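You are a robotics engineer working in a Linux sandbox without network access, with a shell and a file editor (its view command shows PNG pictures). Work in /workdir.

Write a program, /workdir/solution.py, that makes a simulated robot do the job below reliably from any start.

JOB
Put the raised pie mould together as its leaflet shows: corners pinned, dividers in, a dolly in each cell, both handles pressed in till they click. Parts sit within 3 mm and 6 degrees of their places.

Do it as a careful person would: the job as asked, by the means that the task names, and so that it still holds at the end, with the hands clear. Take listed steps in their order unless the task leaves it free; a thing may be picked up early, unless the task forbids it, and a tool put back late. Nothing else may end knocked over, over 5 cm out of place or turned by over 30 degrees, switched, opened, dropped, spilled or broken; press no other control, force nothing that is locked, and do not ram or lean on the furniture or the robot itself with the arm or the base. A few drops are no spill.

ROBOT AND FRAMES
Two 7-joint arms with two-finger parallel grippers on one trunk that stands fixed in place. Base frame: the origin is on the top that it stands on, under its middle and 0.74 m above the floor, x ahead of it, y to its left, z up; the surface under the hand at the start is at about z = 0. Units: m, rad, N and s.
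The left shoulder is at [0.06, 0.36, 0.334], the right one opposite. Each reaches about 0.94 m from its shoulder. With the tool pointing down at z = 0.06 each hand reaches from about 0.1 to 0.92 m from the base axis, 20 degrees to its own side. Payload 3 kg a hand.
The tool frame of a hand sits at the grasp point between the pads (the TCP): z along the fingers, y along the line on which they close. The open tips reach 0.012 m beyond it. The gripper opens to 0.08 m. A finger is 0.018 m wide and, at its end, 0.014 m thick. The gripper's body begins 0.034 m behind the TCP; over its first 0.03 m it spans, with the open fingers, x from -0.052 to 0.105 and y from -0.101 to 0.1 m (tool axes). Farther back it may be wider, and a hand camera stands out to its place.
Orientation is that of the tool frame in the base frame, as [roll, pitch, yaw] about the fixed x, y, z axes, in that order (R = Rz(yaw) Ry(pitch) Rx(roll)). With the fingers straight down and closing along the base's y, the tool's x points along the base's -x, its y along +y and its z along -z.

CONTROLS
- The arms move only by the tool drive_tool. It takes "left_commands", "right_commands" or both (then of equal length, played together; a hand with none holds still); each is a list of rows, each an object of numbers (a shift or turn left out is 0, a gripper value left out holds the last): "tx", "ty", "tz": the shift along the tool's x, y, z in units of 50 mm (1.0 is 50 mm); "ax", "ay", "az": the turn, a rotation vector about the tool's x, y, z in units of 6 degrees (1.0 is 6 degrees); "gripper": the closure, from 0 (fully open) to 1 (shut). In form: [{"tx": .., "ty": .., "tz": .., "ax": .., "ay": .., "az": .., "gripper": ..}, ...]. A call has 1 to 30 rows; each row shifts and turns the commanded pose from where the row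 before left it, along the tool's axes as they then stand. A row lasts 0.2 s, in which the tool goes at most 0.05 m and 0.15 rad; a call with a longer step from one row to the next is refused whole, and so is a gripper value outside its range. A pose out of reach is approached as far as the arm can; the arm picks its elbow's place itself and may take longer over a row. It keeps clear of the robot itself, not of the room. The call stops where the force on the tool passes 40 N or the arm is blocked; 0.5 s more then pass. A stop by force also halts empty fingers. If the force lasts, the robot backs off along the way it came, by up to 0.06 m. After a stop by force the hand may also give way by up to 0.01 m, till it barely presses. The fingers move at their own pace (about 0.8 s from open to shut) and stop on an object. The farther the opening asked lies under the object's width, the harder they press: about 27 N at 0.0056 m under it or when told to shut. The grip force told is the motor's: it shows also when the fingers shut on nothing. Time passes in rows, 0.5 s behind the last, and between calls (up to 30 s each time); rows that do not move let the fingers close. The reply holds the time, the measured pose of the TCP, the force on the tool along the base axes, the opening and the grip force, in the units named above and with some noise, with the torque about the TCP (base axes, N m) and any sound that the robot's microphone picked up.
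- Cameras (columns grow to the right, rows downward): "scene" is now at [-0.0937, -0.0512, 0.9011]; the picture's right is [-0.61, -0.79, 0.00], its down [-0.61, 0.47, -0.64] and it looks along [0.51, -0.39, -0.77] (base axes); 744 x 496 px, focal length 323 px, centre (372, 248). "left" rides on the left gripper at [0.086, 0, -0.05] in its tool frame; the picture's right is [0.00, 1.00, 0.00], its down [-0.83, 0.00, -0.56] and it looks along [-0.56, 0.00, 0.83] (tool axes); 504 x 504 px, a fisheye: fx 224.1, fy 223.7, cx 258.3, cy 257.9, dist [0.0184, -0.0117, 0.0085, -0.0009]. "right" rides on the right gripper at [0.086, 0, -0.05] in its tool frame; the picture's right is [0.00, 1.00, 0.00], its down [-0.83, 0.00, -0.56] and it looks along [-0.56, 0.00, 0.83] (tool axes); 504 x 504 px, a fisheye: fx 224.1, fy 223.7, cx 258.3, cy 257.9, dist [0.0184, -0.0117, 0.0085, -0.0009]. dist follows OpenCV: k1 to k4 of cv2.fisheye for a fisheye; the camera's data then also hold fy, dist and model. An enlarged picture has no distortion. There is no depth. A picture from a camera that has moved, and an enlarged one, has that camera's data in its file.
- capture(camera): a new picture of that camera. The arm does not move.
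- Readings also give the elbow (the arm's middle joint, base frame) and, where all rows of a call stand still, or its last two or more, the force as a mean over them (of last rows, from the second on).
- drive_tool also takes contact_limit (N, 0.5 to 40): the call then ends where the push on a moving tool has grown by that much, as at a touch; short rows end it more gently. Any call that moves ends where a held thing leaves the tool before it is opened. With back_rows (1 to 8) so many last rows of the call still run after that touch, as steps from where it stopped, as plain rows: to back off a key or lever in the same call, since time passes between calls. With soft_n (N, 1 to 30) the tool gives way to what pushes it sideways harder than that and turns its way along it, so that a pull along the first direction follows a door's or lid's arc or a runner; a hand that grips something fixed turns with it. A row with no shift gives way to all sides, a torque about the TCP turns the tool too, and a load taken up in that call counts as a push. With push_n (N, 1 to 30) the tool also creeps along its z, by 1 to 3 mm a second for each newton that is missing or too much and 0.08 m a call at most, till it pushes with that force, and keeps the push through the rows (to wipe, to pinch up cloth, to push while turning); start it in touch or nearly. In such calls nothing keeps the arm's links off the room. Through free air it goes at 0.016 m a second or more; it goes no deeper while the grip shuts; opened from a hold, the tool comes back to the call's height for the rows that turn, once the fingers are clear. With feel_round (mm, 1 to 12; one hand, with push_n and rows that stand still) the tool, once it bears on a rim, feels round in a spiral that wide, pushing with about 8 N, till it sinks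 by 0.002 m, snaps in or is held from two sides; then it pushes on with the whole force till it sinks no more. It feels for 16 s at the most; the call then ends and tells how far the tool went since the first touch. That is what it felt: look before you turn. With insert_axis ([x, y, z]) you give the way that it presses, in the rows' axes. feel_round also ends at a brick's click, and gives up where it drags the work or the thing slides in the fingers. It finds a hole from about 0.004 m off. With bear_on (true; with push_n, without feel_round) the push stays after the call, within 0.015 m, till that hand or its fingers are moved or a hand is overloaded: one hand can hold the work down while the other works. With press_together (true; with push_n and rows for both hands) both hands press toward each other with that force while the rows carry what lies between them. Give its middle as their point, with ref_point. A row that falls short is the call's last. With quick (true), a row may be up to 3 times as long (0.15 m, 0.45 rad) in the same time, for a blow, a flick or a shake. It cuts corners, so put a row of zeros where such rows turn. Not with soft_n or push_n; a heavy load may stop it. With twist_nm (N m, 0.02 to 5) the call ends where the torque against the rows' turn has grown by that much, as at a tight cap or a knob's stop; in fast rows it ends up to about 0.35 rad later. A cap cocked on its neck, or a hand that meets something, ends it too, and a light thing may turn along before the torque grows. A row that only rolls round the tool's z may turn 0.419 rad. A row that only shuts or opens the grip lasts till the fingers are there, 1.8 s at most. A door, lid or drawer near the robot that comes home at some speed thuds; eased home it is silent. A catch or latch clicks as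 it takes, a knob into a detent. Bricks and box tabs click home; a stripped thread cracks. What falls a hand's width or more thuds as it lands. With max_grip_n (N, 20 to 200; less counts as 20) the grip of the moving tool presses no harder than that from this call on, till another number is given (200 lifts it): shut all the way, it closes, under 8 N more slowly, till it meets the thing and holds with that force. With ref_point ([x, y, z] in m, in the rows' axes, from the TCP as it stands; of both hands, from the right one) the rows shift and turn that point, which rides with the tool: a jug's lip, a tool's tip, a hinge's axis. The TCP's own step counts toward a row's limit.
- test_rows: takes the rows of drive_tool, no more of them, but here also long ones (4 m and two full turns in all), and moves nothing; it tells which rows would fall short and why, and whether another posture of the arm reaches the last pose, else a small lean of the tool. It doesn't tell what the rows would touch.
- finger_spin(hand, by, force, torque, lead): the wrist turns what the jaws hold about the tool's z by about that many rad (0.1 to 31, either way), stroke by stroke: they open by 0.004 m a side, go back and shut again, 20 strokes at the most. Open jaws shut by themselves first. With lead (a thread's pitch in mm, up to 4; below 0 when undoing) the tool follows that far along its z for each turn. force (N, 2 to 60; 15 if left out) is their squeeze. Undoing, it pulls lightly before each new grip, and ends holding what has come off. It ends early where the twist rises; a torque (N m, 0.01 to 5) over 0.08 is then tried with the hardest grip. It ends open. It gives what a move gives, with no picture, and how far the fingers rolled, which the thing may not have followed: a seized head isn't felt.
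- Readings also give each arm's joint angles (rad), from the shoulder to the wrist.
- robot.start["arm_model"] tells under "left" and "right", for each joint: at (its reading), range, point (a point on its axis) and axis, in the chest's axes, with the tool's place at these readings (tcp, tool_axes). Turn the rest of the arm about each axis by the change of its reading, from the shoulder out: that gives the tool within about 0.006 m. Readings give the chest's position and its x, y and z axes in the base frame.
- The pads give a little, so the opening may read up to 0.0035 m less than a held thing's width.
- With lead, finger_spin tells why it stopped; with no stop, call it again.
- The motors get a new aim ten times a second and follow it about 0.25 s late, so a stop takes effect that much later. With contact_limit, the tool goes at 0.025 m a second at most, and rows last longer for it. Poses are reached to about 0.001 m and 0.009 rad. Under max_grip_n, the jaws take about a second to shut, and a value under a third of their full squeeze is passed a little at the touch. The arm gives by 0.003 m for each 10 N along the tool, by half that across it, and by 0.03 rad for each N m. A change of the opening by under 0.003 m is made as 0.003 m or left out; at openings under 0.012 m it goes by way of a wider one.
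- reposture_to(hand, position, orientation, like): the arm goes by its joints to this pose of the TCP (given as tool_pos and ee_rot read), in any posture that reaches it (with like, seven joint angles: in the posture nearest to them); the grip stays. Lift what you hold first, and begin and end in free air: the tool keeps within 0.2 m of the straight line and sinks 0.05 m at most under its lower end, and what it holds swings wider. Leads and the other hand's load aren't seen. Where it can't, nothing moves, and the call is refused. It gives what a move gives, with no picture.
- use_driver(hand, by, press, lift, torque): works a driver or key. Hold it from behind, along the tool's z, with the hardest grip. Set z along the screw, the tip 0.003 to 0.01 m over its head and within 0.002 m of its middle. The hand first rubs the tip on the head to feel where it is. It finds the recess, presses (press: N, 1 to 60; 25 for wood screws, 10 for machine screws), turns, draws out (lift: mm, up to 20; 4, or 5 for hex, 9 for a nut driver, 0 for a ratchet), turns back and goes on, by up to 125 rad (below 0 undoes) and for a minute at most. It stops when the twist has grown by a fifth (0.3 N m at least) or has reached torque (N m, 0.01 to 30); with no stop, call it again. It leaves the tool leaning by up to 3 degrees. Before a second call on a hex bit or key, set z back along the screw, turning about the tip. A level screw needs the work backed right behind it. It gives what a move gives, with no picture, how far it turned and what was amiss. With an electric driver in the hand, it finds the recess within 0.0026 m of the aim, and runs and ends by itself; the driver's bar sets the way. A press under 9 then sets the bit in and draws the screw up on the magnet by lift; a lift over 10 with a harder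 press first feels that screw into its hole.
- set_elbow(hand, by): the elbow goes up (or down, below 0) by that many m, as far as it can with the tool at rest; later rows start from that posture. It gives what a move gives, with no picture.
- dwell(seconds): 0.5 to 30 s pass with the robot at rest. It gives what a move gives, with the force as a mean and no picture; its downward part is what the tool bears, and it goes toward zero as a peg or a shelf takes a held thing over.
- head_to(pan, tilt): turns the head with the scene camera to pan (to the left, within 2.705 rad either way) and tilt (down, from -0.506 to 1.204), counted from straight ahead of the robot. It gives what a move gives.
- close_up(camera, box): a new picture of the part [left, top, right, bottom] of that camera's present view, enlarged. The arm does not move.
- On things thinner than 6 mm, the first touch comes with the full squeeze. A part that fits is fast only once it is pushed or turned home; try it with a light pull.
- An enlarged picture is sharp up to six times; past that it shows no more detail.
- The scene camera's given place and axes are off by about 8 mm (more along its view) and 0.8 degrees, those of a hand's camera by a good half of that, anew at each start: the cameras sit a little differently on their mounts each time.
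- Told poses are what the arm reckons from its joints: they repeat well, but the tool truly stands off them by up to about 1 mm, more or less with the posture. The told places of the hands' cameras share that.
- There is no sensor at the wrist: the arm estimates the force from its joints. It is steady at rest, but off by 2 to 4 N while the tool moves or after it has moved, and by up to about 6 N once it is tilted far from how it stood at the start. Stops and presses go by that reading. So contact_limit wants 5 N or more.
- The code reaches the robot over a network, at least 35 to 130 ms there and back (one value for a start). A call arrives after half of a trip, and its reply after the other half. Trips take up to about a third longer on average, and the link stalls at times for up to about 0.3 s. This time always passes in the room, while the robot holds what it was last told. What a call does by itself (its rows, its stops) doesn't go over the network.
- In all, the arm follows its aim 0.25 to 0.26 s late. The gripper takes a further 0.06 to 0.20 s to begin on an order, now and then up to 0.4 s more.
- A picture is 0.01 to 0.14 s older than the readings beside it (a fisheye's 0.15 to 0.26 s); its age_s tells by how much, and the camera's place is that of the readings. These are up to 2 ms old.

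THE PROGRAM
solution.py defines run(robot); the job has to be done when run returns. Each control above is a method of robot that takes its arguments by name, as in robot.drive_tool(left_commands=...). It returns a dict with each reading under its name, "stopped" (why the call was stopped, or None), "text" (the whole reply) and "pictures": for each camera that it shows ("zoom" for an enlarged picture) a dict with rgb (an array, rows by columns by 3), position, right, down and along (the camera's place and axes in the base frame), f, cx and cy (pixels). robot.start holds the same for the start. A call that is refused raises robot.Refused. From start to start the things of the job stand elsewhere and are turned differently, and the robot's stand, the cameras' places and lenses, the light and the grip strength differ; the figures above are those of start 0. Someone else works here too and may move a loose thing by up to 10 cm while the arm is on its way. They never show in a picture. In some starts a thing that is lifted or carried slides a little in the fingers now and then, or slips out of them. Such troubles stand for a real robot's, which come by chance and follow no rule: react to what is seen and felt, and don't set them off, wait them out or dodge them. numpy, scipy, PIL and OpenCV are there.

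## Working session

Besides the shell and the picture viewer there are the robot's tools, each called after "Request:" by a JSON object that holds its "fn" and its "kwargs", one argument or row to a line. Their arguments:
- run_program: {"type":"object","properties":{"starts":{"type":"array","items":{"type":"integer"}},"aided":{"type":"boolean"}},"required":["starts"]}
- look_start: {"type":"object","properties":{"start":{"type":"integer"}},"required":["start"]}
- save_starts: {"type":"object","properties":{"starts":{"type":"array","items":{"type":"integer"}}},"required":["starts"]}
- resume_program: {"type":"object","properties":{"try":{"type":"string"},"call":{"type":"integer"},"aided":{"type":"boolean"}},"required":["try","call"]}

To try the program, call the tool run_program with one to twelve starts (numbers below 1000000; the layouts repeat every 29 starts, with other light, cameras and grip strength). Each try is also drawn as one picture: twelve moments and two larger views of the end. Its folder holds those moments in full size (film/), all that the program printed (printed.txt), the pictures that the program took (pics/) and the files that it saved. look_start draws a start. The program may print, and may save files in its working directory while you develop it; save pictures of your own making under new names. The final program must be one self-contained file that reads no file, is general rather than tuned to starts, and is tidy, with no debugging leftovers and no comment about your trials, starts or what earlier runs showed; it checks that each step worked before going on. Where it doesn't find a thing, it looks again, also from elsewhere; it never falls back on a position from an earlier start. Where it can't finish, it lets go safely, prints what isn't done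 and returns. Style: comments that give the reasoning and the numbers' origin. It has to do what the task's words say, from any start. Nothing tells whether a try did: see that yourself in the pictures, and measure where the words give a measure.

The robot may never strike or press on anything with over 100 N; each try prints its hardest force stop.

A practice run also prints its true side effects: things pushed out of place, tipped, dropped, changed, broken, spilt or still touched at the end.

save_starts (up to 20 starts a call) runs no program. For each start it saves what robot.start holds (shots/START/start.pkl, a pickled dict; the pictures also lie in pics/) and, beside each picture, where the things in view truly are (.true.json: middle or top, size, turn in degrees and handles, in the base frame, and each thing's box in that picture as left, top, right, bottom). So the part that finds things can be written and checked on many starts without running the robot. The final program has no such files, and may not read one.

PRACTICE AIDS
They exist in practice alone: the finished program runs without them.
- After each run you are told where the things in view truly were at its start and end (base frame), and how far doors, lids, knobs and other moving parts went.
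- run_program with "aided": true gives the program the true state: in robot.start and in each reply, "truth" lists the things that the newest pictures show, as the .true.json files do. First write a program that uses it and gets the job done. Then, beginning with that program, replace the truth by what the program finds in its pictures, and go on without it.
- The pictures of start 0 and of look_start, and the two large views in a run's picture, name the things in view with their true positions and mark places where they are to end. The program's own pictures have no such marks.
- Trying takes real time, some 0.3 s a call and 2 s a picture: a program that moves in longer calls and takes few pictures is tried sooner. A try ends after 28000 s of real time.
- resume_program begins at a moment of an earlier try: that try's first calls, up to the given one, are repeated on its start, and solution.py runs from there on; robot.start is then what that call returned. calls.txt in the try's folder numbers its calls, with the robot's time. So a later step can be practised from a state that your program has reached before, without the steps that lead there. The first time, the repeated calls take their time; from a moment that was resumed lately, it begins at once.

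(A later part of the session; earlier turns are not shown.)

```bash
cd /workdir && cat src/f_arm.py src/g_plan.py
```

```text
# ------------------------------------------------------------------- arm's geometry
# The right arm of robot.start["arm_model"], as Denavit-Hartenberg rows (a, d, sin alpha).

FOOT = flat(0.06, -0.36, 0.001)
ROWS = ((0, 0.333, 0), (0, 0, -1), (0, 0.316, 1), (0.0825, 0, 1),
        (-0.0825, 0.384, -1), (0, 0, 1), (0.088, 0, 1))
TOOL = flat(z=0.207)
SIGN, ZERO = np.array([1, 1, 1, -1, 1, -1, 1]), np.array([0, 0, 0, 0, 0, PI, PI])
LOW = np.array([-2.862, -1.727, -2.862, 0.105, -2.862, -0.575, -3.647])
HIGH = np.array([2.862, 1.727, 2.862, 3.036, 2.862, 3.124, 2.076])
JOINT_ROOM = 0.03
REST = np.array([0, -0.5, 0, 1.85, 0, 1.8, 0])  # hand 0.6 m up, above the other arm's work

# Its outline as chains of balls: (joint frame, radius, from, to, how many), in mm.
LIMBS = ((0, 75, (-80, 35, 30), (-80, -35, 30), 2), (0, 76, (0, 0, 20), (0, 0, 50), 2),
         (0, 64, (0, 0, 90), (0, 0, 120), 2),
         (1, 60, (0, 0, -180), (0, 0, -150), 2), (1, 60, (0, 0, -120), (0, -80, 0), 5),
         (2, 60, (0, 0, -40), (0, 0, 40), 3), (2, 60, (0, 0, 80), (0, -120, 0), 5),
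         (2, 60, (0, -170, 0), (0, -170, 0), 1), (3, 60, (0, 0, -90), (82, 55, 0), 4),
         (4, 60, (0, 0, 0), (0, 0, 0), 1), (4, 60, (0, 0, 55), (-82, 80, 0), 4),
         (5, 58, (0, 0, -260), (0, 35, -180), 3), (5, 42, (0, 75, -140), (0, 90, -50), 4),
         (5, 55, (0, 75, 0), (0, 10, 0), 3), (6, 52, (44, 0, 0), (44, 0, 0), 1),
         (7, 50, (0, 0, -20), (0, 0, 85), 4))
BALL_FRAME = np.concatenate([[frame] * n for frame, _, _, _, n in LIMBS])
BALL_RADIUS = np.concatenate([[radius] * n for _, radius, _, _, n in LIMBS]) * MM
BALL_MIDDLE = np.concatenate([np.linspace(a, b, n) for _, _, a, b, n in LIMBS]) * MM


def link(i, angle):
    a, d, sin_alpha = ROWS[i]
    c, s = np.cos(angle), np.sin(angle)
    T = np.tile(flat(z=d), np.shape(angle) + (1, 1))
    T[..., 0, 0], T[..., 0, 1], T[..., 1, 0], T[..., 1, 1] = c, -s, s, c
    return pose((a, 0, 0), (sin_alpha * PI / 2, 0, 0)) @ T


def joint_room(q):
    return np.minimum(q - LOW, HIGH - q).min(-1)


class Linkage:
    """Kinematics of one arm; the left one is the mirror image of the right."""

    def __init__(self, name):
        self.name = name
        self.side = np.array([1, 1 if name == "right" else -1, 1])
        self.mirror = np.outer([*self.side, 1], [*self.side, 1])

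    def chain(self, q):
        """Frames of the foot, the seven joints and the tool, for one posture or many."""
        angle = np.asarray(q) * SIGN + ZERO
        frames = [np.tile(FOOT, angle.shape[:-1] + (1, 1))]
        for i in range(7):
            frames.append(frames[-1] @ link(i, angle[..., i]))
        return np.stack(frames + [frames[-1] @ TOOL], -3) * self.mirror

    def balls(self, frames):
        at = frames[..., BALL_FRAME, :, :]
        return (at[..., :3, :3] @ (BALL_MIDDLE * self.side)[..., None])[..., 0] + at[..., :3, 3]

    def postures(self, T, count=130):
        """Postures that put the tool at T: closed form for each of many angles of joint 7."""
        T = T * self.mirror
        t7 = np.tile(np.linspace(LOW[6], HIGH[6], count) + PI, 4)
        wrist_over, shoulder = np.repeat([0, 0, 1, 1], count), np.repeat([1, -1, 1, -1], count)
        R6 = T[:3, :3] @ link(6, t7)[:, :3, :3].swapaxes(1, 2)
        wrist = (T @ inv(TOOL))[:3, 3] - ROWS[6][0] * R6[:, :, 0]
        v = np.einsum("nij,ni->nj", R6, raised(FOOT, ROWS[0][1])[:3, 3] - wrist)
        upper, crank, fore = ROWS[2][1], ROWS[3][0], ROWS[4][1]
        l1, l2 = np.hypot(upper, crank), np.hypot(fore, crank)
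        with np.errstate(invalid="ignore"):  # out of reach gives NaN, which fails the last test
            t4 = np.arccos((l1 ** 2 + l2 ** 2 - norm(v) ** 2) / (2 * l1 * l2))
            t4 -= PI + np.arctan2(crank, upper) + np.arctan2(crank, fore)
            a = crank - crank * np.cos(t4) - upper * np.sin(t4)
            b = crank * np.sin(t4) - upper * np.cos(t4) - fore
            t5 = np.arcsin(v[:, 2] / a)
            t5 = np.where(wrist_over, PI - t5, t5)
            t6 = np.arctan2(b, a * np.cos(t5)) - np.arctan2(v[:, 1], v[:, 0])
            R3 = R6 @ (link(3, t4) @ link(4, t5) @ link(5, t6))[:, :3, :3].swapaxes(1, 2)
            t2 = shoulder * np.arccos(np.clip(R3[:, 2, 2], -1, 1))
            t1 = np.arctan2(shoulder * R3[:, 1, 2], shoulder * R3[:, 0, 2])
            t3 = np.arctan2(shoulder * R3[:, 2, 1], -shoulder * R3[:, 2, 0])
            q = (np.stack([t1, t2, t3, t4, t5, t6, t7], 1) - ZERO) * SIGN
            q = wrap(q - (LOW + HIGH) / 2) + (LOW + HIGH) / 2
            return q[joint_room(q) > JOINT_ROOM]

    def follow(self, q, T):
        """Postures after a short straight move to T by least joint motion, as drive_tool goes."""
        for _ in range(3):
            F = self.chain(q) * self.mirror
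            axes, tool, goal = F[:, 1:8, :3, 2] * SIGN[:, None], F[:, 8], T * self.mirror
            J = np.concatenate([np.cross(axes, tool[:, None, :3, 3] - F[:, 1:8, :3, 3]), axes], 2)
            turn = np.cross(tool[:, :3, :3], goal[None, :3, :3], axis=1).sum(2) / 2
            miss = np.concatenate([goal[:3, 3] - tool[:, :3, 3], turn], 1)[..., None]
            q = q + (J @ np.linalg.solve(J.swapaxes(1, 2) @ J + 1e-6 * np.eye(6), miss))[..., 0]
        return q


# ------------------------------------------------------------------------ free room

class Boxes:
    """Boxes with their middles, axes and half sizes."""

    def __init__(self, middle, axes, half):
        self.middle, self.axes, self.half = middle, axes, half

    @staticmethod
    def of(items):
        rows = [(apply(T, (low + high) / 2), T[:3, :3], (high - low) / 2)
                for shape, T in items for low, high in shape.boxes]
        return Boxes(*map(np.array, zip(*rows)))

    def to_points(self, points):
        """Distance from each point to the nearest box."""
        local = points @ np.hstack(self.axes) - (self.middle[:, None] @ self.axes).ravel()
        beyond = np.maximum(abs(local) - self.half.ravel(), 0) ** 2
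        return np.sqrt((beyond[..., 0::3] + beyond[..., 1::3] + beyond[..., 2::3]).min(-1))

    def lowest(self, poses):
        """Height of the lowest corner, for each pose of these boxes."""
        up = poses[:, 2, :3]
        reach = (abs(up @ self.axes) * self.half[:, None]).sum(2)
        return (self.middle @ up.T - reach).min(0) + poses[:, 2, 3]

    def to_boxes(self, other, poses, enough=0.04):
        """For each pose of the other boxes, a lower bound on their distance from these."""
        middle = other.middle @ poses[:, :3, :3].swapaxes(1, 2) + poses[:, None, :3, 3]
        local = middle @ np.hstack(self.axes) - (self.middle[:, None] @ self.axes).ravel()
        local = local.reshape(*middle.shape[:2], -1, 3)
        rough = norm(np.maximum(abs(local) - self.half, 0)) - norm(other.half)[:, None]
        n, i, j = np.nonzero(rough < enough)
        R = self.axes[j].swapaxes(1, 2) @ poses[n, :3, :3] @ other.axes[i]
        d, mine, theirs = local[n, i, j], self.half[j], other.half[i]
        gap_a = abs(d) - mine - (abs(R) @ theirs[..., None])[..., 0]
        gap_b = abs(d[:, None] @ R)[:, 0] - theirs - (mine[:, None] @ abs(R))[:, 0]
        out = np.full(len(poses), enough)
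        np.minimum.at(out, n, np.maximum(norm(np.maximum(gap_a, 0)), norm(np.maximum(gap_b, 0))))
        return out


def hand_shapes(gap):
    fingers = [(FINGER, flat(yaw=k * PI) @ flat(y=gap / 2)) for k in (0, 1)]
    return fingers + [(PALM, np.eye(4)), (CAMERA, np.eye(4))]


class Room:
    """How much free room an arm has among the things, with an opening and perhaps a load."""

    def __init__(self, scene, arm, gap, without=None, load=None):
        self.arm = arm
        fixed, sheet, wedge = Shape(), Shape(), Shape()
        fixed.block((-2000, 2000), (-2000, scene.side / MM - 15), (0, 2000))  # side wall
        fixed.block((scene.back / MM, 2000), (-2000, 2000), (0, 2000))        # back wall
        fixed.block((-110, 80), (-28, 28), (0, 102))                          # camera mast
        fixed.block((-120, 0), (-18, 18), (0, 1000))
        fixed.block((100, 700), (scene.left / MM, 900), (0, 50))              # the other kit
        sheet.block((-210, 210), (0, 327), (-60, 2))
        wedge.block((-210, 210), (95, 190), (0, 133))
        resting = arm.chain(REST)[8] * np.outer([1, -1, 1, 1], [1, -1, 1, 1])
        self.other = arm.balls(arm.chain(REST)) * [1, -1, 1]
        large = [(fixed, np.eye(4))] + [(shape, resting @ T) for shape, T in hand_shapes(0.05)]
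        small = [(TABLE, np.eye(4))]
        for thing in scene.things:
            if thing.shape is LEAFLET:
                large += [(wedge, thing.pose), (sheet, thing.pose @ pose(turn=(LEAFLET_SLOPE, 0, 0)))]
            elif thing is not without:
                small.append((thing.shape, thing.pose))
        self.large, self.small = Boxes.of(large), Boxes.of(small)
        self.hand = Boxes.of(hand_shapes(gap) + ([load] if load else []))

    def for_hand(self, tools):
        """Room round the hand; less is counted near the large things, which are known roughly."""
        return np.minimum(self.large.to_boxes(self.hand, tools, 0.044) - 0.004,
                          self.small.to_boxes(self.hand, tools))

    def for_arm(self, frames):
        """Room between the arm and the things, the other arm, itself and its own hand."""
        balls, r = self.arm.balls(frames), BALL_RADIUS
        trunk, moving = BALL_FRAME <= 2, BALL_FRAME > 0
        wrist, before_wrist = slice(-12, None), slice(0, -9)
        room = (self.large.to_points(balls[:, moving]) - r[moving]).min(1)
        n, k = np.nonzero((balls[..., 2] - r < 0.15) & ~trunk)
        np.minimum.at(room, n, self.small.to_points(balls[n, k]) - r[k])
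        itself = norm(balls[:, wrist, None] - balls[:, None, trunk]) - r[trunk] - r[wrist, None]
        other = cdist(balls[:, ~trunk].reshape(-1, 3), self.other) - r
        other = other.min(1).reshape(len(balls), -1) - r[~trunk]
        both = np.concatenate([balls[:, before_wrist], self.other + 0 * balls], 1)
        hand = self.hand.to_points((both - frames[:, 8, None, :3, 3]) @ frames[:, 8, :3, :3])
        hand = hand - np.r_[r[before_wrist], r]
        return np.min([room, itself.min((1, 2)), other.min(1), hand.min(1)], 0)

# -------------------------------------------------------------------------- planning

ARM_ROOM = 0.014   # the balls stand for the arm to within about 6 mm
HAND_ROOM = 0.002  # straight above a measured part the hand keeps its line to 1 mm
LIFT = 0.12        # takes any part over the tallest thing, a dolly in its cell (103 mm)

# Leans of the hand, best first.  A slight one shows the camera a part's lower end, a strong
# one reaches nearer to the arm's foot or keeps the hand off a wall.
LEANS = (0.2, 0.1, 0.0, 0.3, -0.1, 0.45, -0.2, 0.6, -0.35, 0.8)


def strain(room, q):
    """How unwelcome postures are: near a joint's end or near anything; inf if too near."""
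    free, joints = room.for_arm(room.arm.chain(q)), joint_room(q)
    cost = (np.maximum(0.06 - free, 0) / 0.03) ** 2 + (np.maximum(0.3 - joints, 0) / 0.2) ** 2
    return np.where((free > ARM_ROOM) & (joints > JOINT_ROOM), cost, np.inf)


def descents(room, T, least):
    """Postures, at least `least` above T, from which the tool goes straight down to it."""
    found = [np.zeros((0, 8))]
    free = room.for_hand(np.array([raised(T, z) for z in np.linspace(0, LIFT, 16)])).min()
    q = room.arm.postures(T) if free > HAND_ROOM else []
    cost = np.zeros(len(q))
    for z in np.linspace(0, LIFT, 5):
        if not len(q):
            break
        before, q = q, room.arm.follow(q, raised(T, z))
        swing = abs(q - before).max(1)  # large near a singular posture
        cost = np.maximum(cost, strain(room, q) + (swing / 0.4) ** 4)
        q, cost = q[cost < 9], cost[cost < 9]
        if z >= least:
            found.append(np.c_[q, cost + 10 * (LIFT - z) + (0.002 / free) ** 2])
    found = np.vstack(found)
    return found[:, :7], found[:, 7]


def grips(kind):
    """Yield (cost, tool on the part, width between the pads), the handiest first."""
    part, body = Boxes.of([(kind.shape, np.eye(4))]), Boxes.of(hand_shapes(0)[2:])
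    for (rank, lean), (floor, width, heading, shift) in itertools.product(enumerate(LEANS), kind.holds):
        corner = 10.3 * np.cos(lean) + 8.9 * abs(np.sin(lean))  # of a fingertip, below the TCP
        for yaw in np.arange(0, 360, 22.5) if heading is None else (heading, heading + 180):
            grip = in_mm(0, 0, floor + corner, yaw) @ flat(shift * MM) @ hand_down(0, lean)
            if part.to_boxes(body, grip[None])[0] > 0.004:
                yield 0.15 * rank + 0.1 * abs(shift), grip, width * MM


class Way:
    """One end of a transfer: descents of the hand round a part, worked out once each."""

    def __init__(self, scene, arm, part, play, least):
        self.rooms = {hold[1] * MM: Room(scene, arm, hold[1] * MM + play, without=part)
                      for hold in part.kind.holds}
        self.least, self.known = least, {}

    def __call__(self, T, width):
        key = width, *T.round(4).ravel()
            self.known[key] = descents(self.rooms[width], T, self.least)


class Plan:
    """grip: the tool on the part.  place: the part on the base.  Postures above both."""

    def __init__(self, cost, grip, width, place, over_part, over_place):
        self.cost, self.grip, self.width, self.place = cost, grip, width, place
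        self.over_part, self.over_place = over_part, over_place


TAKE_PLAY, PUT_PLAY = 0.010, 0.007  # opening beyond the part's width


def plan_transfer(scene, arm, part, target, place):
    """The best grip and postures to take a part to a place on the target, or None."""
    kind, best = part.kind, None
    taking = Way(scene, arm, part, TAKE_PLAY, 0.05)
    putting = Way(scene, arm, part, PUT_PLAY, kind.gates[0] + 0.01)
    for extra, grip, width in grips(kind):
        if best and best.cost < extra + 0.6:
            continue
        take, take_cost = taking(part.pose @ grip, width)
        for turn in np.linspace(0, 2 * PI, kind.turns or 16, endpoint=False) if len(take) else ():
            put, put_cost = putting(target.pose @ place @ flat(yaw=turn) @ grip, width)
            if len(put):
                travel = abs(take - arm.q).max(1)[:, None] + 2 * abs(take[:, None] - put).max(2)
                cost = take_cost[:, None] + 1.5 * put_cost + 0.15 * travel + extra
                i, j = np.unravel_index(cost.argmin(), cost.shape)
                if not best or cost[i, j] < best.cost:
                    best = Plan(cost[i, j], grip, width, place @ flat(yaw=turn), take[i], put[j])
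    return best


class Route:
    """Finds postures between which the arm can go by its joints without touching anything."""

    # Room for the arm, room for the hand, height of the hand's or the load's lowest corner.
    NEEDS = np.array([0.025, 0.02, 0.115])

    def __init__(self, room, start, goal):
        self.room, self.ends = room, np.array([start, goal])
        self.at_ends = self.margins(self.ends) - [0.002, 0.001, 0.004]

    def margins(self, q):
        frames = self.room.arm.chain(q)
        return np.c_[self.room.for_arm(frames), self.room.for_hand(frames[:, 8]),
                     self.room.hand.lowest(frames[:, 8])]

    def reach(self, a, b, ease):
        """Share of the line from a to b that is free; near a tight end less room has to do."""
        line = np.linspace(a, b, int(norm(b - a) / 0.04) + 3)
        away = np.maximum(cdist(line, self.ends) - 0.05, 0)[..., None] * [0.03, 0.03, 0.1]
        needs = np.minimum(self.NEEDS * (1 - 0.4 * ease), (self.at_ends + away * (1 - ease)).min(1))
        for first in range(0, len(line), 24):
            piece = slice(first, first + 24)
            free = (self.margins(line[piece]) > needs[piece]).all(1)
            if not free.all():
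                return max(first + free.argmin() - 1, 0) / len(line)
        return 1

    def find(self):
        """Grow a tree from each end towards random postures till they meet, then cut corners."""
        trees = [[[end]] for end in self.ends]
        for attempt in range(1500):
            ease, side = min(attempt / 600, 0.85), attempt % 2
            aim = self.ends[1]
            if attempt:
                about = self.ends[0] + RNG.random() * (self.ends[1] - self.ends[0])
                scatter = RNG.normal(size=7) * RNG.uniform(0.1, min(0.3 + attempt / 60, 1.5))
                aim = np.clip(about + scatter, LOW + 0.06, HIGH - 0.06)
            for tree in trees[side], trees[1 - side]:
                branch = tree[norm(np.array([b[-1] for b in tree]) - aim).argmin()]
                share = self.reach(branch[-1], aim, ease)
                if share == 0:
                    break
                aim = aim if share == 1 else branch[-1] + 0.8 * share * (aim - branch[-1])
                tree.append(branch + [aim])
            if share == 1:
                note('route', attempt)
                return self.shortened(trees[0][-1] + trees[1][-1][-2::-1], ease)
        raise Trouble("the arm has no free way")

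    def shortened(self, path, ease):
        out, i = [], 0
        while i < len(path) - 1:
            i = next(j for j in range(len(path) - 1, i, -1)
                     if j == i + 1 or self.reach(path[i], path[j], ease) == 1)
            out.append(path[i])
        return out
```

```bash
cd /workdir && cat src/h_robot.py src/i_job.py
```

```text
# ----------------------------------------------------------------------- arm's drive

def told_camera(picture):
    T = pose(picture["position"])
    u, _, v = np.linalg.svd(np.stack([picture[k] for k in ("right", "down", "along")], 1))
    T[:3, :3] = u @ v
    return T


class Arm(Linkage):
    """One arm with its gripper and its camera."""

    def __init__(self, robot, name):
        super().__init__(name)
        self.robot = robot
        self.read(robot.start)
        self.aim = self.tool  # rows count from the pose last commanded, not from the one reached
        self.lens = View(robot.start["pictures"][name], None)
        self.told_mount = inv(self.tool) @ told_camera(self.lens.data)
        self.mount = self.told_mount

    @property
    def pose(self):
        """Lets the hand be the holder of a thing."""
        return self.tool

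    def read(self, reply):
        position, angles, self.q, self.gap, self.force = (
            np.array(reply[f"{self.name}_{key}"], float)
            for key in ("tool_pos", "ee_rot", "joint angles", "finger_gap", "wrist_force"))
        self.tool = pose(position, Rotation.from_euler("xyz", angles).as_rotvec())
        self.text = reply["text"]

    def call(self, control, aim, **arguments):
        """Make one move; True unless something stopped it."""
        reply = control(**arguments)
        self.read(reply)
        self.aim = self.tool if reply["stopped"] else aim
        note('STOP', reply['stopped'][:90], self.force) if reply['stopped'] else 0
        return not reply["stopped"]

    def drive(self, rows, aim, **options):
        return self.call(self.robot.drive_tool, aim, **{f"{self.name}_commands": rows}, **options)

    def line(self, T, step=0.02, **options):
        """Go straight to T, by at most step metres a row."""
        change = inv(self.aim) @ T
        shift, turn = change[:3, 3], turn_of(change)
        count = int(min(max(norm(shift) / step, norm(turn) / 0.1), 29)) + 1
        rows = []
        for i in range(count):
            row = np.r_[shift @ pose(turn=turn * i / count)[:3, :3] / 0.05, turn / np.radians(6)]
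            rows.append(dict(zip(("tx", "ty", "tz", "ax", "ay", "az"), (row / count).tolist())))
        return self.drive(rows, T, **options)

    def open_to(self, gap):
        self.drive([{"gripper": float(np.clip(1 - gap / 0.08, 0, 1))}], self.aim)

    def go(self, q, splits=2):
        """Go to a posture by the joints; a move that swings too wide for one call is halved."""
        T = self.chain(q)[8]
        angles = Rotation.from_matrix(T[:3, :3]).as_euler("xyz")
        try:
            free = self.call(self.robot.reposture_to, T, hand=self.name, position=T[:3, 3].tolist(),
                             orientation=angles.tolist(), like=q.tolist())
        except self.robot.Refused as refusal:
            note('refused', str(refusal)[:200], self.q, q)
            if not splits:
                raise Trouble(f"the arm refused a move: {refusal}") from None
            self.go((self.q + q) / 2, splits - 1)
            return self.go(q, splits - 1)
        if not free:
            raise Trouble("the arm was stopped on its way")
        note('off posture', self.q - q) if abs(self.q - q).max() > .08 else 0

    def look(self, at=None):
        """A picture of the hand camera: all of it, or enlarged round the given points."""
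        if at is None:
            picture = self.robot.capture(camera=self.name)["pictures"][self.name]
        else:
            uv = self.lens.pixels(apply(inv(self.tool @ self.mount), at))
            low, high = np.clip(uv.min(0) - 8, 50, 370), np.clip(uv.max(0) + 8, 134, 454)
            box = np.r_[low, np.maximum(high, low + 40)].round().tolist()
            picture = self.robot.close_up(camera=self.name, box=box)["pictures"]["zoom"]
        hand = [(shape, inv(self.mount) @ T) for shape, T in hand_shapes(self.gap)[:3]]
        view = View(picture, told_camera(picture) @ inv(self.told_mount) @ self.mount, hand)
        keep(self, view)
        return view


# ------------------------------------------------------------------------------- job

# How far a fit may stray: (x, y, z in mm, turns in mrad).
ON_TABLE = (3, 3, 0.7, 3, 3, 20)
IN_SLOT = (1, 1, 0.5, 25, 25, 20)
IN_PLACE = (1.5, 1.5, 2.5, 25, 25, 25)
IN_HAND = (1.5, 0.3, 1, 8, 40, 8)  # tool axes: the pads leave it free only in their own plane


class Job:
    def __init__(self, robot):
        self.arm, self.other_arm = Arm(robot, "right"), Arm(robot, "left")
        self.scene = Scene()
        _state['scene'] = self.scene  #dev
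        self.base, self.rack, self.block = (
            Thing(name, shape, np.eye(4))
            for name, shape in (("base", BASE), ("rack", RACK), ("block", BLOCK)))
        self.held = None

    # ---- getting about

    def room(self):
        load = (self.held.shape, self.held.local) if self.held else None
        return Room(self.scene, self.arm, self.arm.gap, self.held, load)

    def travel(self, q):
        for posture in Route(self.room(), self.arm.q, q).find():
            self.arm.go(posture)

    def visit(self, poses):
        """Go to the handiest of some poses of the tool."""
        q = np.vstack([self.arm.postures(T) for T in poses])
        cost = strain(self.room(), q) + 0.2 * norm(q - self.arm.q) + abs(q[:, 2]) if len(q) else []
        if not np.isfinite(cost).any():
            raise Trouble("the arm cannot get there")
        self.travel(q[cost.argmin()])

    # ---- looking

    def overview(self, y):
        self.visit([flat(0.42, y, 0.34) @ hand_down(PI, 0.3)])
        return self.arm.look()

    def calibrate(self, fingers, views, spread):
        """Fit the camera's place on the hand to pictures of the fingers and of the base."""
        arm, base = self.arm, self.base
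        sights = [(fingers, shape, lambda x, T=inv(arm.mount) @ T: inv(moved(x)) @ T, [])
                  for shape, T in hand_shapes(arm.gap)[:2]]
        for view in views:
            sights.append((view, BASE, lambda x, T=inv(view.camera) @ base.pose:
                           inv(moved(x)) @ T @ flat(*x[6:]), self.scene.screens(view, base)))
        fit = Fit(sights, np.r_[spread, 3, 3, 0.7, 10] * 0.001)
        note('calibrate', (fit.x * 1000).round(1), fit.support, (fit.doubt * 1000).round(2))
        arm.mount = arm.mount @ moved(fit.x)
        base.put(on_table(base.pose @ flat(*fit.x[6:])), None)

    def prepare(self):
        arm, scene = self.arm, self.scene
        q = self.other_arm.q
        self.other_arm.go(np.r_[q[0], -0.3, 0, 2.1, 0, 1.3, q[6]])
        self.other_arm.go(REST)
        arm.open_to(0.04)
        self.visit([flat(0.42, -0.42, 0.34) @ hand_down(PI, 0.3)])
        fingers = arm.look(apply(arm.tool, np.array([(0.01, -0.045, -0.024), (0.01, 0.045, -0.024), (0.01, 0, 0.012)])))
        self.calibrate(fingers, [], (4, 4, 10, 8, 8, 8))
        views = [arm.look(), self.overview(-0.18), self.overview(0.08)]
        top = TopView(views)
        scene.side = top.table_side()
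        if scene.side < -0.73:
            top = TopView(views + [self.overview(-0.6)])
        wanted = [(Thing("leaflet", LEAFLET, np.eye(4)), []) for _ in range(2)]
        wanted += [(self.base, []), (self.rack, IN_RACK), (self.block, IN_BLOCK)]
        wanted += [(Thing(DOLLY.name, DOLLY.shape, np.eye(4), None, DOLLY), []) for _ in range(3)]
        for thing, kit in wanted:
            scene.things += [thing] + [Thing(k.name, k.shape, T, thing, k) for k, T in kit]
            if not scene.find(thing, top):
                raise Trouble(f"the {thing.name} is not to be seen")
            note(thing.name, thing.pose[:2, 3], np.degrees(yaw_of(thing.pose)))
        scene.back = apply(scene.things[0].pose, LEAFLET.corners())[:, 0].max()
        scene.left = apply(self.rack.pose, RACK.corners())[:, 1].max() + 0.02
        views = []
        for yaw in (PI / 2, PI, 1.5 * PI):
            x, y = self.base.pose[:2, 3]
            self.visit([flat(x + dx, y + dy, 0.17) @ hand_down(yaw, 0.3)
                        for dx in (0, 0.05, 0.1) for dy in (-0.05, 0, 0.05)])
            views.append(arm.look(apply(self.base.pose, BASE.corners())))
        self.calibrate(fingers, views, (1, 1, 1, 8, 8, 8))

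    def locate(self, thing, view):
        """Measure anew where a thing stands on the table."""
        thing.put(on_table(thing.pose), None)
        fit = self.scene.measure(thing, [view], ON_TABLE)
        if fit.support < 0.3:
            raise Trouble(f"the {thing.name} is not where it was")
        thing.put(fit.pose, None)

    def close_look(self, part, *poses):
        low, high = part.shape.bounds()
        box = np.array(list(itertools.product(*zip(low - [0.03, 0.03, 0], high + [0.03, 0.03, 0]))))
        return self.arm.look(np.vstack([apply(T, box) for T in (part.pose, *poses)]))

    # ---- moving a part

    def guide(self, T, point, close=0.0003, **options):
        """Go to T and take out what the joints' friction leaves, as seen at a point of the tool."""
        arm = self.arm
        free = arm.line(T, 0.01, **options)
        for _ in range(5):
            miss = apply(T, point) - apply(arm.tool, point)
            note('      miss', (miss * 1000).round(1), (turn_of(inv(T) @ arm.tool) * 1000).round(), arm.force)
            if not free or norm(miss[:2]) < close:
                break
            if norm(miss) > 0.006:
                raise Trouble("the arm fell short")
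            free = arm.line(pose(miss) @ arm.aim, **options)
        return free

    def take(self, part, plan):
        arm, scene = self.arm, self.scene
        arm.open_to(plan.width + TAKE_PLAY)
        self.travel(plan.over_part)
        self.locate(part.holder or part, arm.look())
        height = arm.aim[2, 3]
        arm.line(raised(upright(part.pose) @ plan.grip, 0.03))
        view = self.close_look(part)
        self.locate(part.holder or part, view)
        if part.holder:
            part.put(scene.measure(part, [view], IN_SLOT).pose, part.holder)
        grip = upright(part.pose, plan.grip[2, 3]) @ plan.grip
        if not self.guide(grip, np.zeros(3), 0.0007, contact_limit=8):
            raise Trouble(f"the fingers met something at the {part.name}")
        arm.open_to(0)
        note('   gap', arm.gap, arm.force)
        part.put(part.pose, arm)
        self.held = part
        held = inv(part.local)
        along = held[:3, 3] - plan.grip[:3, 3]
        part.local = inv(pose(along - plan.grip[:3, 1] * (along @ plan.grip[:3, 1])) @ plan.grip)
        if not arm.line(raised(arm.aim, 0.028), 0.005, contact_limit=20):
            raise Trouble(f"the {part.name} is stuck")
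        note('   lifted', arm.gap, arm.force)
        arm.line(raised(arm.aim, height - arm.aim[2, 3]))

    def put(self, target, plan):
        arm, scene, part = self.arm, self.scene, self.held
        self.travel(plan.over_place)
        height = arm.aim[2, 3]
        self.locate(target, arm.look())

        def goal(above):
            return raised(target.pose @ plan.place, above) @ inv(part.local)

        arm.line(goal(part.kind.gates[0] + 0.008))
        view = self.close_look(part, target.pose @ plan.place)
        part.put(scene.measure(part, [view], IN_HAND, arm.tool).pose, arm)
        self.locate(target, view)
        for gate in part.kind.gates:
            if not self.guide(goal(gate + 0.002), part.local[:3, 3], contact_limit=8):
                break
        else:
            arm.line(raised(arm.aim, -gate - 0.0025), contact_limit=8)
        note('   seat', (inv(target.pose @ plan.place) @ part.pose)[:3, 3] * 1000, arm.force)
        if part.kind is HANDLE:
            for _ in range(4):
                arm.line(raised(arm.aim, -0.003), 0.002, contact_limit=30)
                note('   press', (inv(target.pose @ plan.place) @ part.pose)[:3, 3] * 1000, arm.force, [l for l in arm.text.split('\n') if 'lick' in l or 'ound' in l])
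                if 'click' in arm.text:
                    break
            arm.line(arm.tool)
        hook(self, part, plan)  #dev
        arm.open_to(plan.width + PUT_PLAY)
        self.held = None
        part.put(target.pose @ plan.place, target)
        arm.line(raised(arm.aim, 0.03), 0.01)
        view = self.close_look(part)
        self.locate(target, view)
        part.put(scene.measure(part, [view], IN_PLACE).pose, target)
        arm.line(raised(arm.aim, height - arm.aim[2, 3]))

    def assemble(self):
        self.prepare()
        for kind in ORDER:
            for place in sorted(kind.places, key=lambda T: -apart(self.base.pose @ T, FOOT)):
                parts = [t for t in self.scene.things if t.kind is kind and t.holder is not self.base]
                for part in sorted(parts, key=lambda t: -t.pose[1, 3]):
                    plan = plan_transfer(self.scene, self.arm, part, self.base, place)
                    if plan:
                        break
                else:
                    raise Trouble(f"no grip for a {kind.name}")
                note(kind.name, place[:2, 3], 'cost %.1f lean %.2f' % (plan.cost, np.arcsin(plan.grip[2, 0])), plan.over_part.round(1), plan.over_place.round(1))
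                self.take(part, plan)
                self.put(self.base, plan)
        self.overview(-0.3)


def run(robot):
    Job(robot).assemble()
```

```bash
cd /workdir && cat tools/build.py tools/devhooks.py tools/sv.py tools/dev.py exp/p1.py
```

```text
"""build.py dev|final [extra.py]: concatenates src/*.py into solution.py"""
import sys,glob,re
mode=sys.argv[1]
s=''.join(open(f).read().strip('\n')+'\n\n\n' for f in sorted(glob.glob('/workdir/src/*.py'))).rstrip('\n')+'\n'
if mode=='final':
    s='\n'.join(l for l in s.split('\n') if not re.match(r'\s*(note|keep)\(',l) and not l.endswith('#dev'))
else:
    s+='\n\n'+open('/workdir/tools/devhooks.py').read()
    for f in sys.argv[2:]: s+='\n\n'+open(f).read()
compile(s,'solution.py','exec')
open('/workdir/solution.py','w').write(s)
import pickle,time,traceback
np.set_printoptions(precision=3,suppress=True,linewidth=250)
_log=[];_shots=[];_state={}
def note(*a):
    with open('log.txt','a') as f: print('[%d]'%len(_shots),*a,file=f)
def keep(arm,view):
    sc=_state.get('scene')
    _shots.append(dict(data={k:v for k,v in view.data.items() if k!='rgb'},png=cv2.imencode('.png',view.rgb)[1],camera=view.camera,mount=arm.mount,told_mount=arm.told_mount,gap=arm.gap,q=arm.q,tool=arm.tool,
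        things=[(t.name,t.pose,t.holder.name if t.holder else None) for t in sc.things] if sc else [],room=(sc.side,getattr(sc,'back',None),getattr(sc,'left',None)) if sc else None))
def hook(*a): pass
def save(): pickle.dump(_shots,open('shots.pkl','wb'))
if 'run' in globals():
    _run=run
    def run(robot):
        t=time.process_time()
        try: _run(robot)
        except Exception: print(traceback.format_exc()[-700:])
        note('cpu',time.process_time()-t);save()
# sv.py run cols scale idx... (negative scale: no overlay)
exec(open('/workdir/tools/dev.py').read())
S=shots(sys.argv[1]);sc=float(sys.argv[3]);idx=[]
for a in sys.argv[4:]:
    if ':' in a: x,y=a.split(':'); idx+=list(range(int(x),min(int(y),len(S))))
    else: idx.append(int(a))
sheet([overlay(sview(S[i]),sscene(S[i]) if sc>0 else Scene(),abs(sc),str(i)) for i in idx],int(sys.argv[2]))
import pickle,sys,time
import glob
note=print
for f in sorted(glob.glob('/workdir/src/*.py')): exec(compile(open(f).read(),f,'exec'))
np.set_printoptions(precision=3,suppress=True,linewidth=200)
def told(p):
    T=np.eye(4);R=np.stack([p['right'],p['down'],p['along']],1);u,_,v=np.linalg.svd(R);T[:3,:3]=u@v;T[:3,3]=p['position'];return T
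def tool(r,h):
    T=np.eye(4);T[:3,:3]=Rotation.from_euler('xyz',r[h+'_ee_rot']).as_matrix();T[:3,3]=r[h+'_tool_pos'];return T
def six(x): return pose(x[:3],x[3:6])
def draw(view,items,sc=2,txt=''):
    im=cv2.resize((255*(view.rgb/255.)**.75).astype(np.uint8),None,fx=sc,fy=sc,interpolation=cv2.INTER_CUBIC)
    for k,(shape,T,scr) in enumerate(items):
        for u in seen_edges(view,shape,T,scr)[1]:
            x,y=np.rint((u+.5)*sc-.5).astype(int); im[y,x]=[(0,255,0),(255,0,255),(0,255,255),(255,255,0)][k%4]
    cv2.putText(im,txt,(3,14),0,.45,(255,255,0))
    return im
def sheet(ims,cols,f='/workdir/view/a.png'):
    h=max(i.shape[0] for i in ims);w=max(i.shape[1] for i in ims)
    ims=[np.pad(i,((0,h-i.shape[0]),(0,w-i.shape[1]),(0,0))) for i in ims]
    while len(ims)%cols: ims.append(ims[0]*0)
    cv2.imwrite(f,np.vstack([np.hstack(ims[i:i+cols]) for i in range(0,len(ims),cols)])[...,::-1])
def dimfit(make,dims,sig,sights,spread,x0=None,its=(4,3,2,1.5,1,1)):
    "sights: (view, place(x), screens); joint fit of dims (dict, mm) and x"
    keys=list(sig);x=np.zeros(len(spread)) if x0 is None else x0.copy();d0=dict(dims);dims=dict(dims)
    for gate in its:
        sh=make(**dims);alt=[make(**{**dims,k:dims[k]+1e-4}) for k in keys];A=[];r=[];w=[]
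        for view,place,scr in sights:
            T=place(x);eye=inv(T)[:3,3];con=lambda s:s.points+s.radius[:,None]*unit(np.cross(s.along,s.points-eye))
            P,uv,run=seen_edges(view,sh,T,scr)
            if not len(P): continue
            from scipy.spatial import cKDTree
            idx=cKDTree(con(sh)).query(P)[1];n=run[:,::-1]*[-1,1]
            J=[((view.pixels(apply(place(x+d),P))-uv)*n).sum(1)/1e-6 for d in 1e-6*np.eye(len(x))]+[((view.pixels(apply(T,con(s)[idx]))-uv)*n).sum(1)/1e-4 if len(s.points)==len(sh.points) else 0*idx for s in alt]
            c=edge_strength(view,uv,run,np.full(len(P),10.),81);l,m,rr=c[:,:-2],c[:,1:-1],c[:,2:]
            wh=(np.arange(1,80)-40+np.clip((rr-l)/np.maximum(2*(2*m-l-rr),1e-9),-1,1))/4
            near=((m>l)&(m>=rr))*m*m/(m*m+.035**2)*np.exp(-.5*(wh/gate)**2);k=near.argmax(1);i=np.arange(len(P))
            A.append(np.stack(J,1));r.append(wh[i,k]);w.append(near[i,k])
        A,r,w=map(np.concatenate,(A,r,w));pr=np.r_[spread,[sig[k] for k in keys]]**-2.
        H=(A.T*w)@A+np.diag(pr);s=np.linalg.solve(H,(A.T*w)@r-pr*np.r_[x,[dims[k]-d0[k] for k in keys]])
        x+=s[:len(x)]
        for k,v in zip(keys,s[len(x):]): dims[k]+=v
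    print('support %.2f rms %.2f'%(w.mean(),np.sqrt((w*r*r).sum()/w.sum())),' '.join('%s=%.2f(%.2f)'%(k,dims[k],e) for k,e in zip(keys,np.sqrt(np.diag(np.linalg.inv(H)))[len(x):])))
    return dims,x
sys.path.insert(0,'/workdir/tools')
from plot import truth
def tpose(t): return flat(*t['centre'][:2],t['foot_top_z'][0],np.radians(t['yaw']))
def calview(p,run):
    M,Mn=pickle.load(open('/workdir/exp/mount.pkl','rb'))[run,p['hand']];return View(p,told(p)@inv(Mn)@M)
keep=lambda *a:None
SH={'leaflet':LEAFLET,'base':BASE,'rack':RACK,'block':BLOCK,**{k.name:k.shape for k in ORDER}};KD={k.name:k for k in ORDER}
def shots(run):
    return pickle.load(open(sorted(glob.glob(f'/workdir/runs/*{run}/shots.pkl'))[-1],'rb'))
def sview(s):
    return View({**s['data'],'rgb':cv2.imdecode(s['png'],1)},s['camera'],[(sh,inv(s['mount'])@T) for sh,T in hand_shapes(s['gap'])[:3]])
def sscene(s):
    sc=Scene();sc.things=[Thing(n,SH[n],T,None,KD.get(n)) for n,T,h in s['things']]
    for t,(n,T,h) in zip(sc.things,s['things']):
        t.held=h=='right'
        if h and h!='right': t.put(T,next(o for o in sc.things if o.name==h))
    if s['room']: sc.side,sc.back,sc.left=s['room']
    return sc
def overlay(v,sc,scale=1.5,txt=''):
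    it=[(t.shape,inv(v.camera)@t.pose) for t in sc.things]
    return draw(v,[(*a,v.hand+[b for b in it if b is not a]) for a in it],scale,txt)
exec(open('/workdir/tools/dev.py').read())
note=lambda *a:None
NAMES={'short mould wall':SHORT,'long mould wall':LONG,'corner pin':PIN,'copper divider':DIVIDER,'pie dolly':DOLLY,'mould handle':HANDLE}
def true_scene(s):
    sc=Scene();L,sc.side=pickle.load(open('/workdir/exp/rooms.pkl','rb'))[s];sc.back=.72
    sc.things=[Thing('leaflet',LEAFLET,L),Thing('leaflet',LEAFLET,flat(.525,.587,0,-PI/2))]
    for t in truth(s):
        if t['name']=='mould base': sc.base=Thing('base',BASE,tpose(t));sc.things.append(sc.base)
        elif t['name'] in NAMES: k=NAMES[t['name']];sc.things.append(Thing(k.name,k.shape,tpose(t)@flat(yaw=PI/2*(k is HANDLE)),None,k))
    sc.left=max(t.pose[1,3] for t in sc.things if t.kind is LONG)+.12
    return sc
R=Linkage('right');R.q=np.array([0,-.3,0,2.4,0,1.4,0])
def easiest(sc,part,T,least,play):
    w=Way(sc,R,part,play,least);b=9
    for e,g,wd in grips(part.kind):
        b=w(T@g,wd)[1].clip(0,8).min(initial=b)
        if b<1: break
    return 'X' if b==9 else '%d'%b
if __name__=='__main__':
  for s in map(int,sys.argv[1:]):
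    sc=true_scene(s);o='';t=time.time()
    for k in ORDER:
        P=sorted([t for t in sc.things if t.kind is k],key=lambda t:-t.pose[1,3]);a='';b=''
        for part,place in zip(P,k.places):
            a+=easiest(sc,part,part.pose,.05,TAKE_PLAY);b+=easiest(sc,part,sc.base.pose@place,k.gates[0]+.01,PUT_PLAY)
            part.put(sc.base.pose@place,sc.base)
        o+=' | '+a+'>'+b
    print('%2d'%s,o,'r',[round(norm((sc.base.pose@p)[:2,3]-[.06,-.36]),2).item() for p in HANDLE.places],'%.0fs'%(time.time()-t),flush=True)
```

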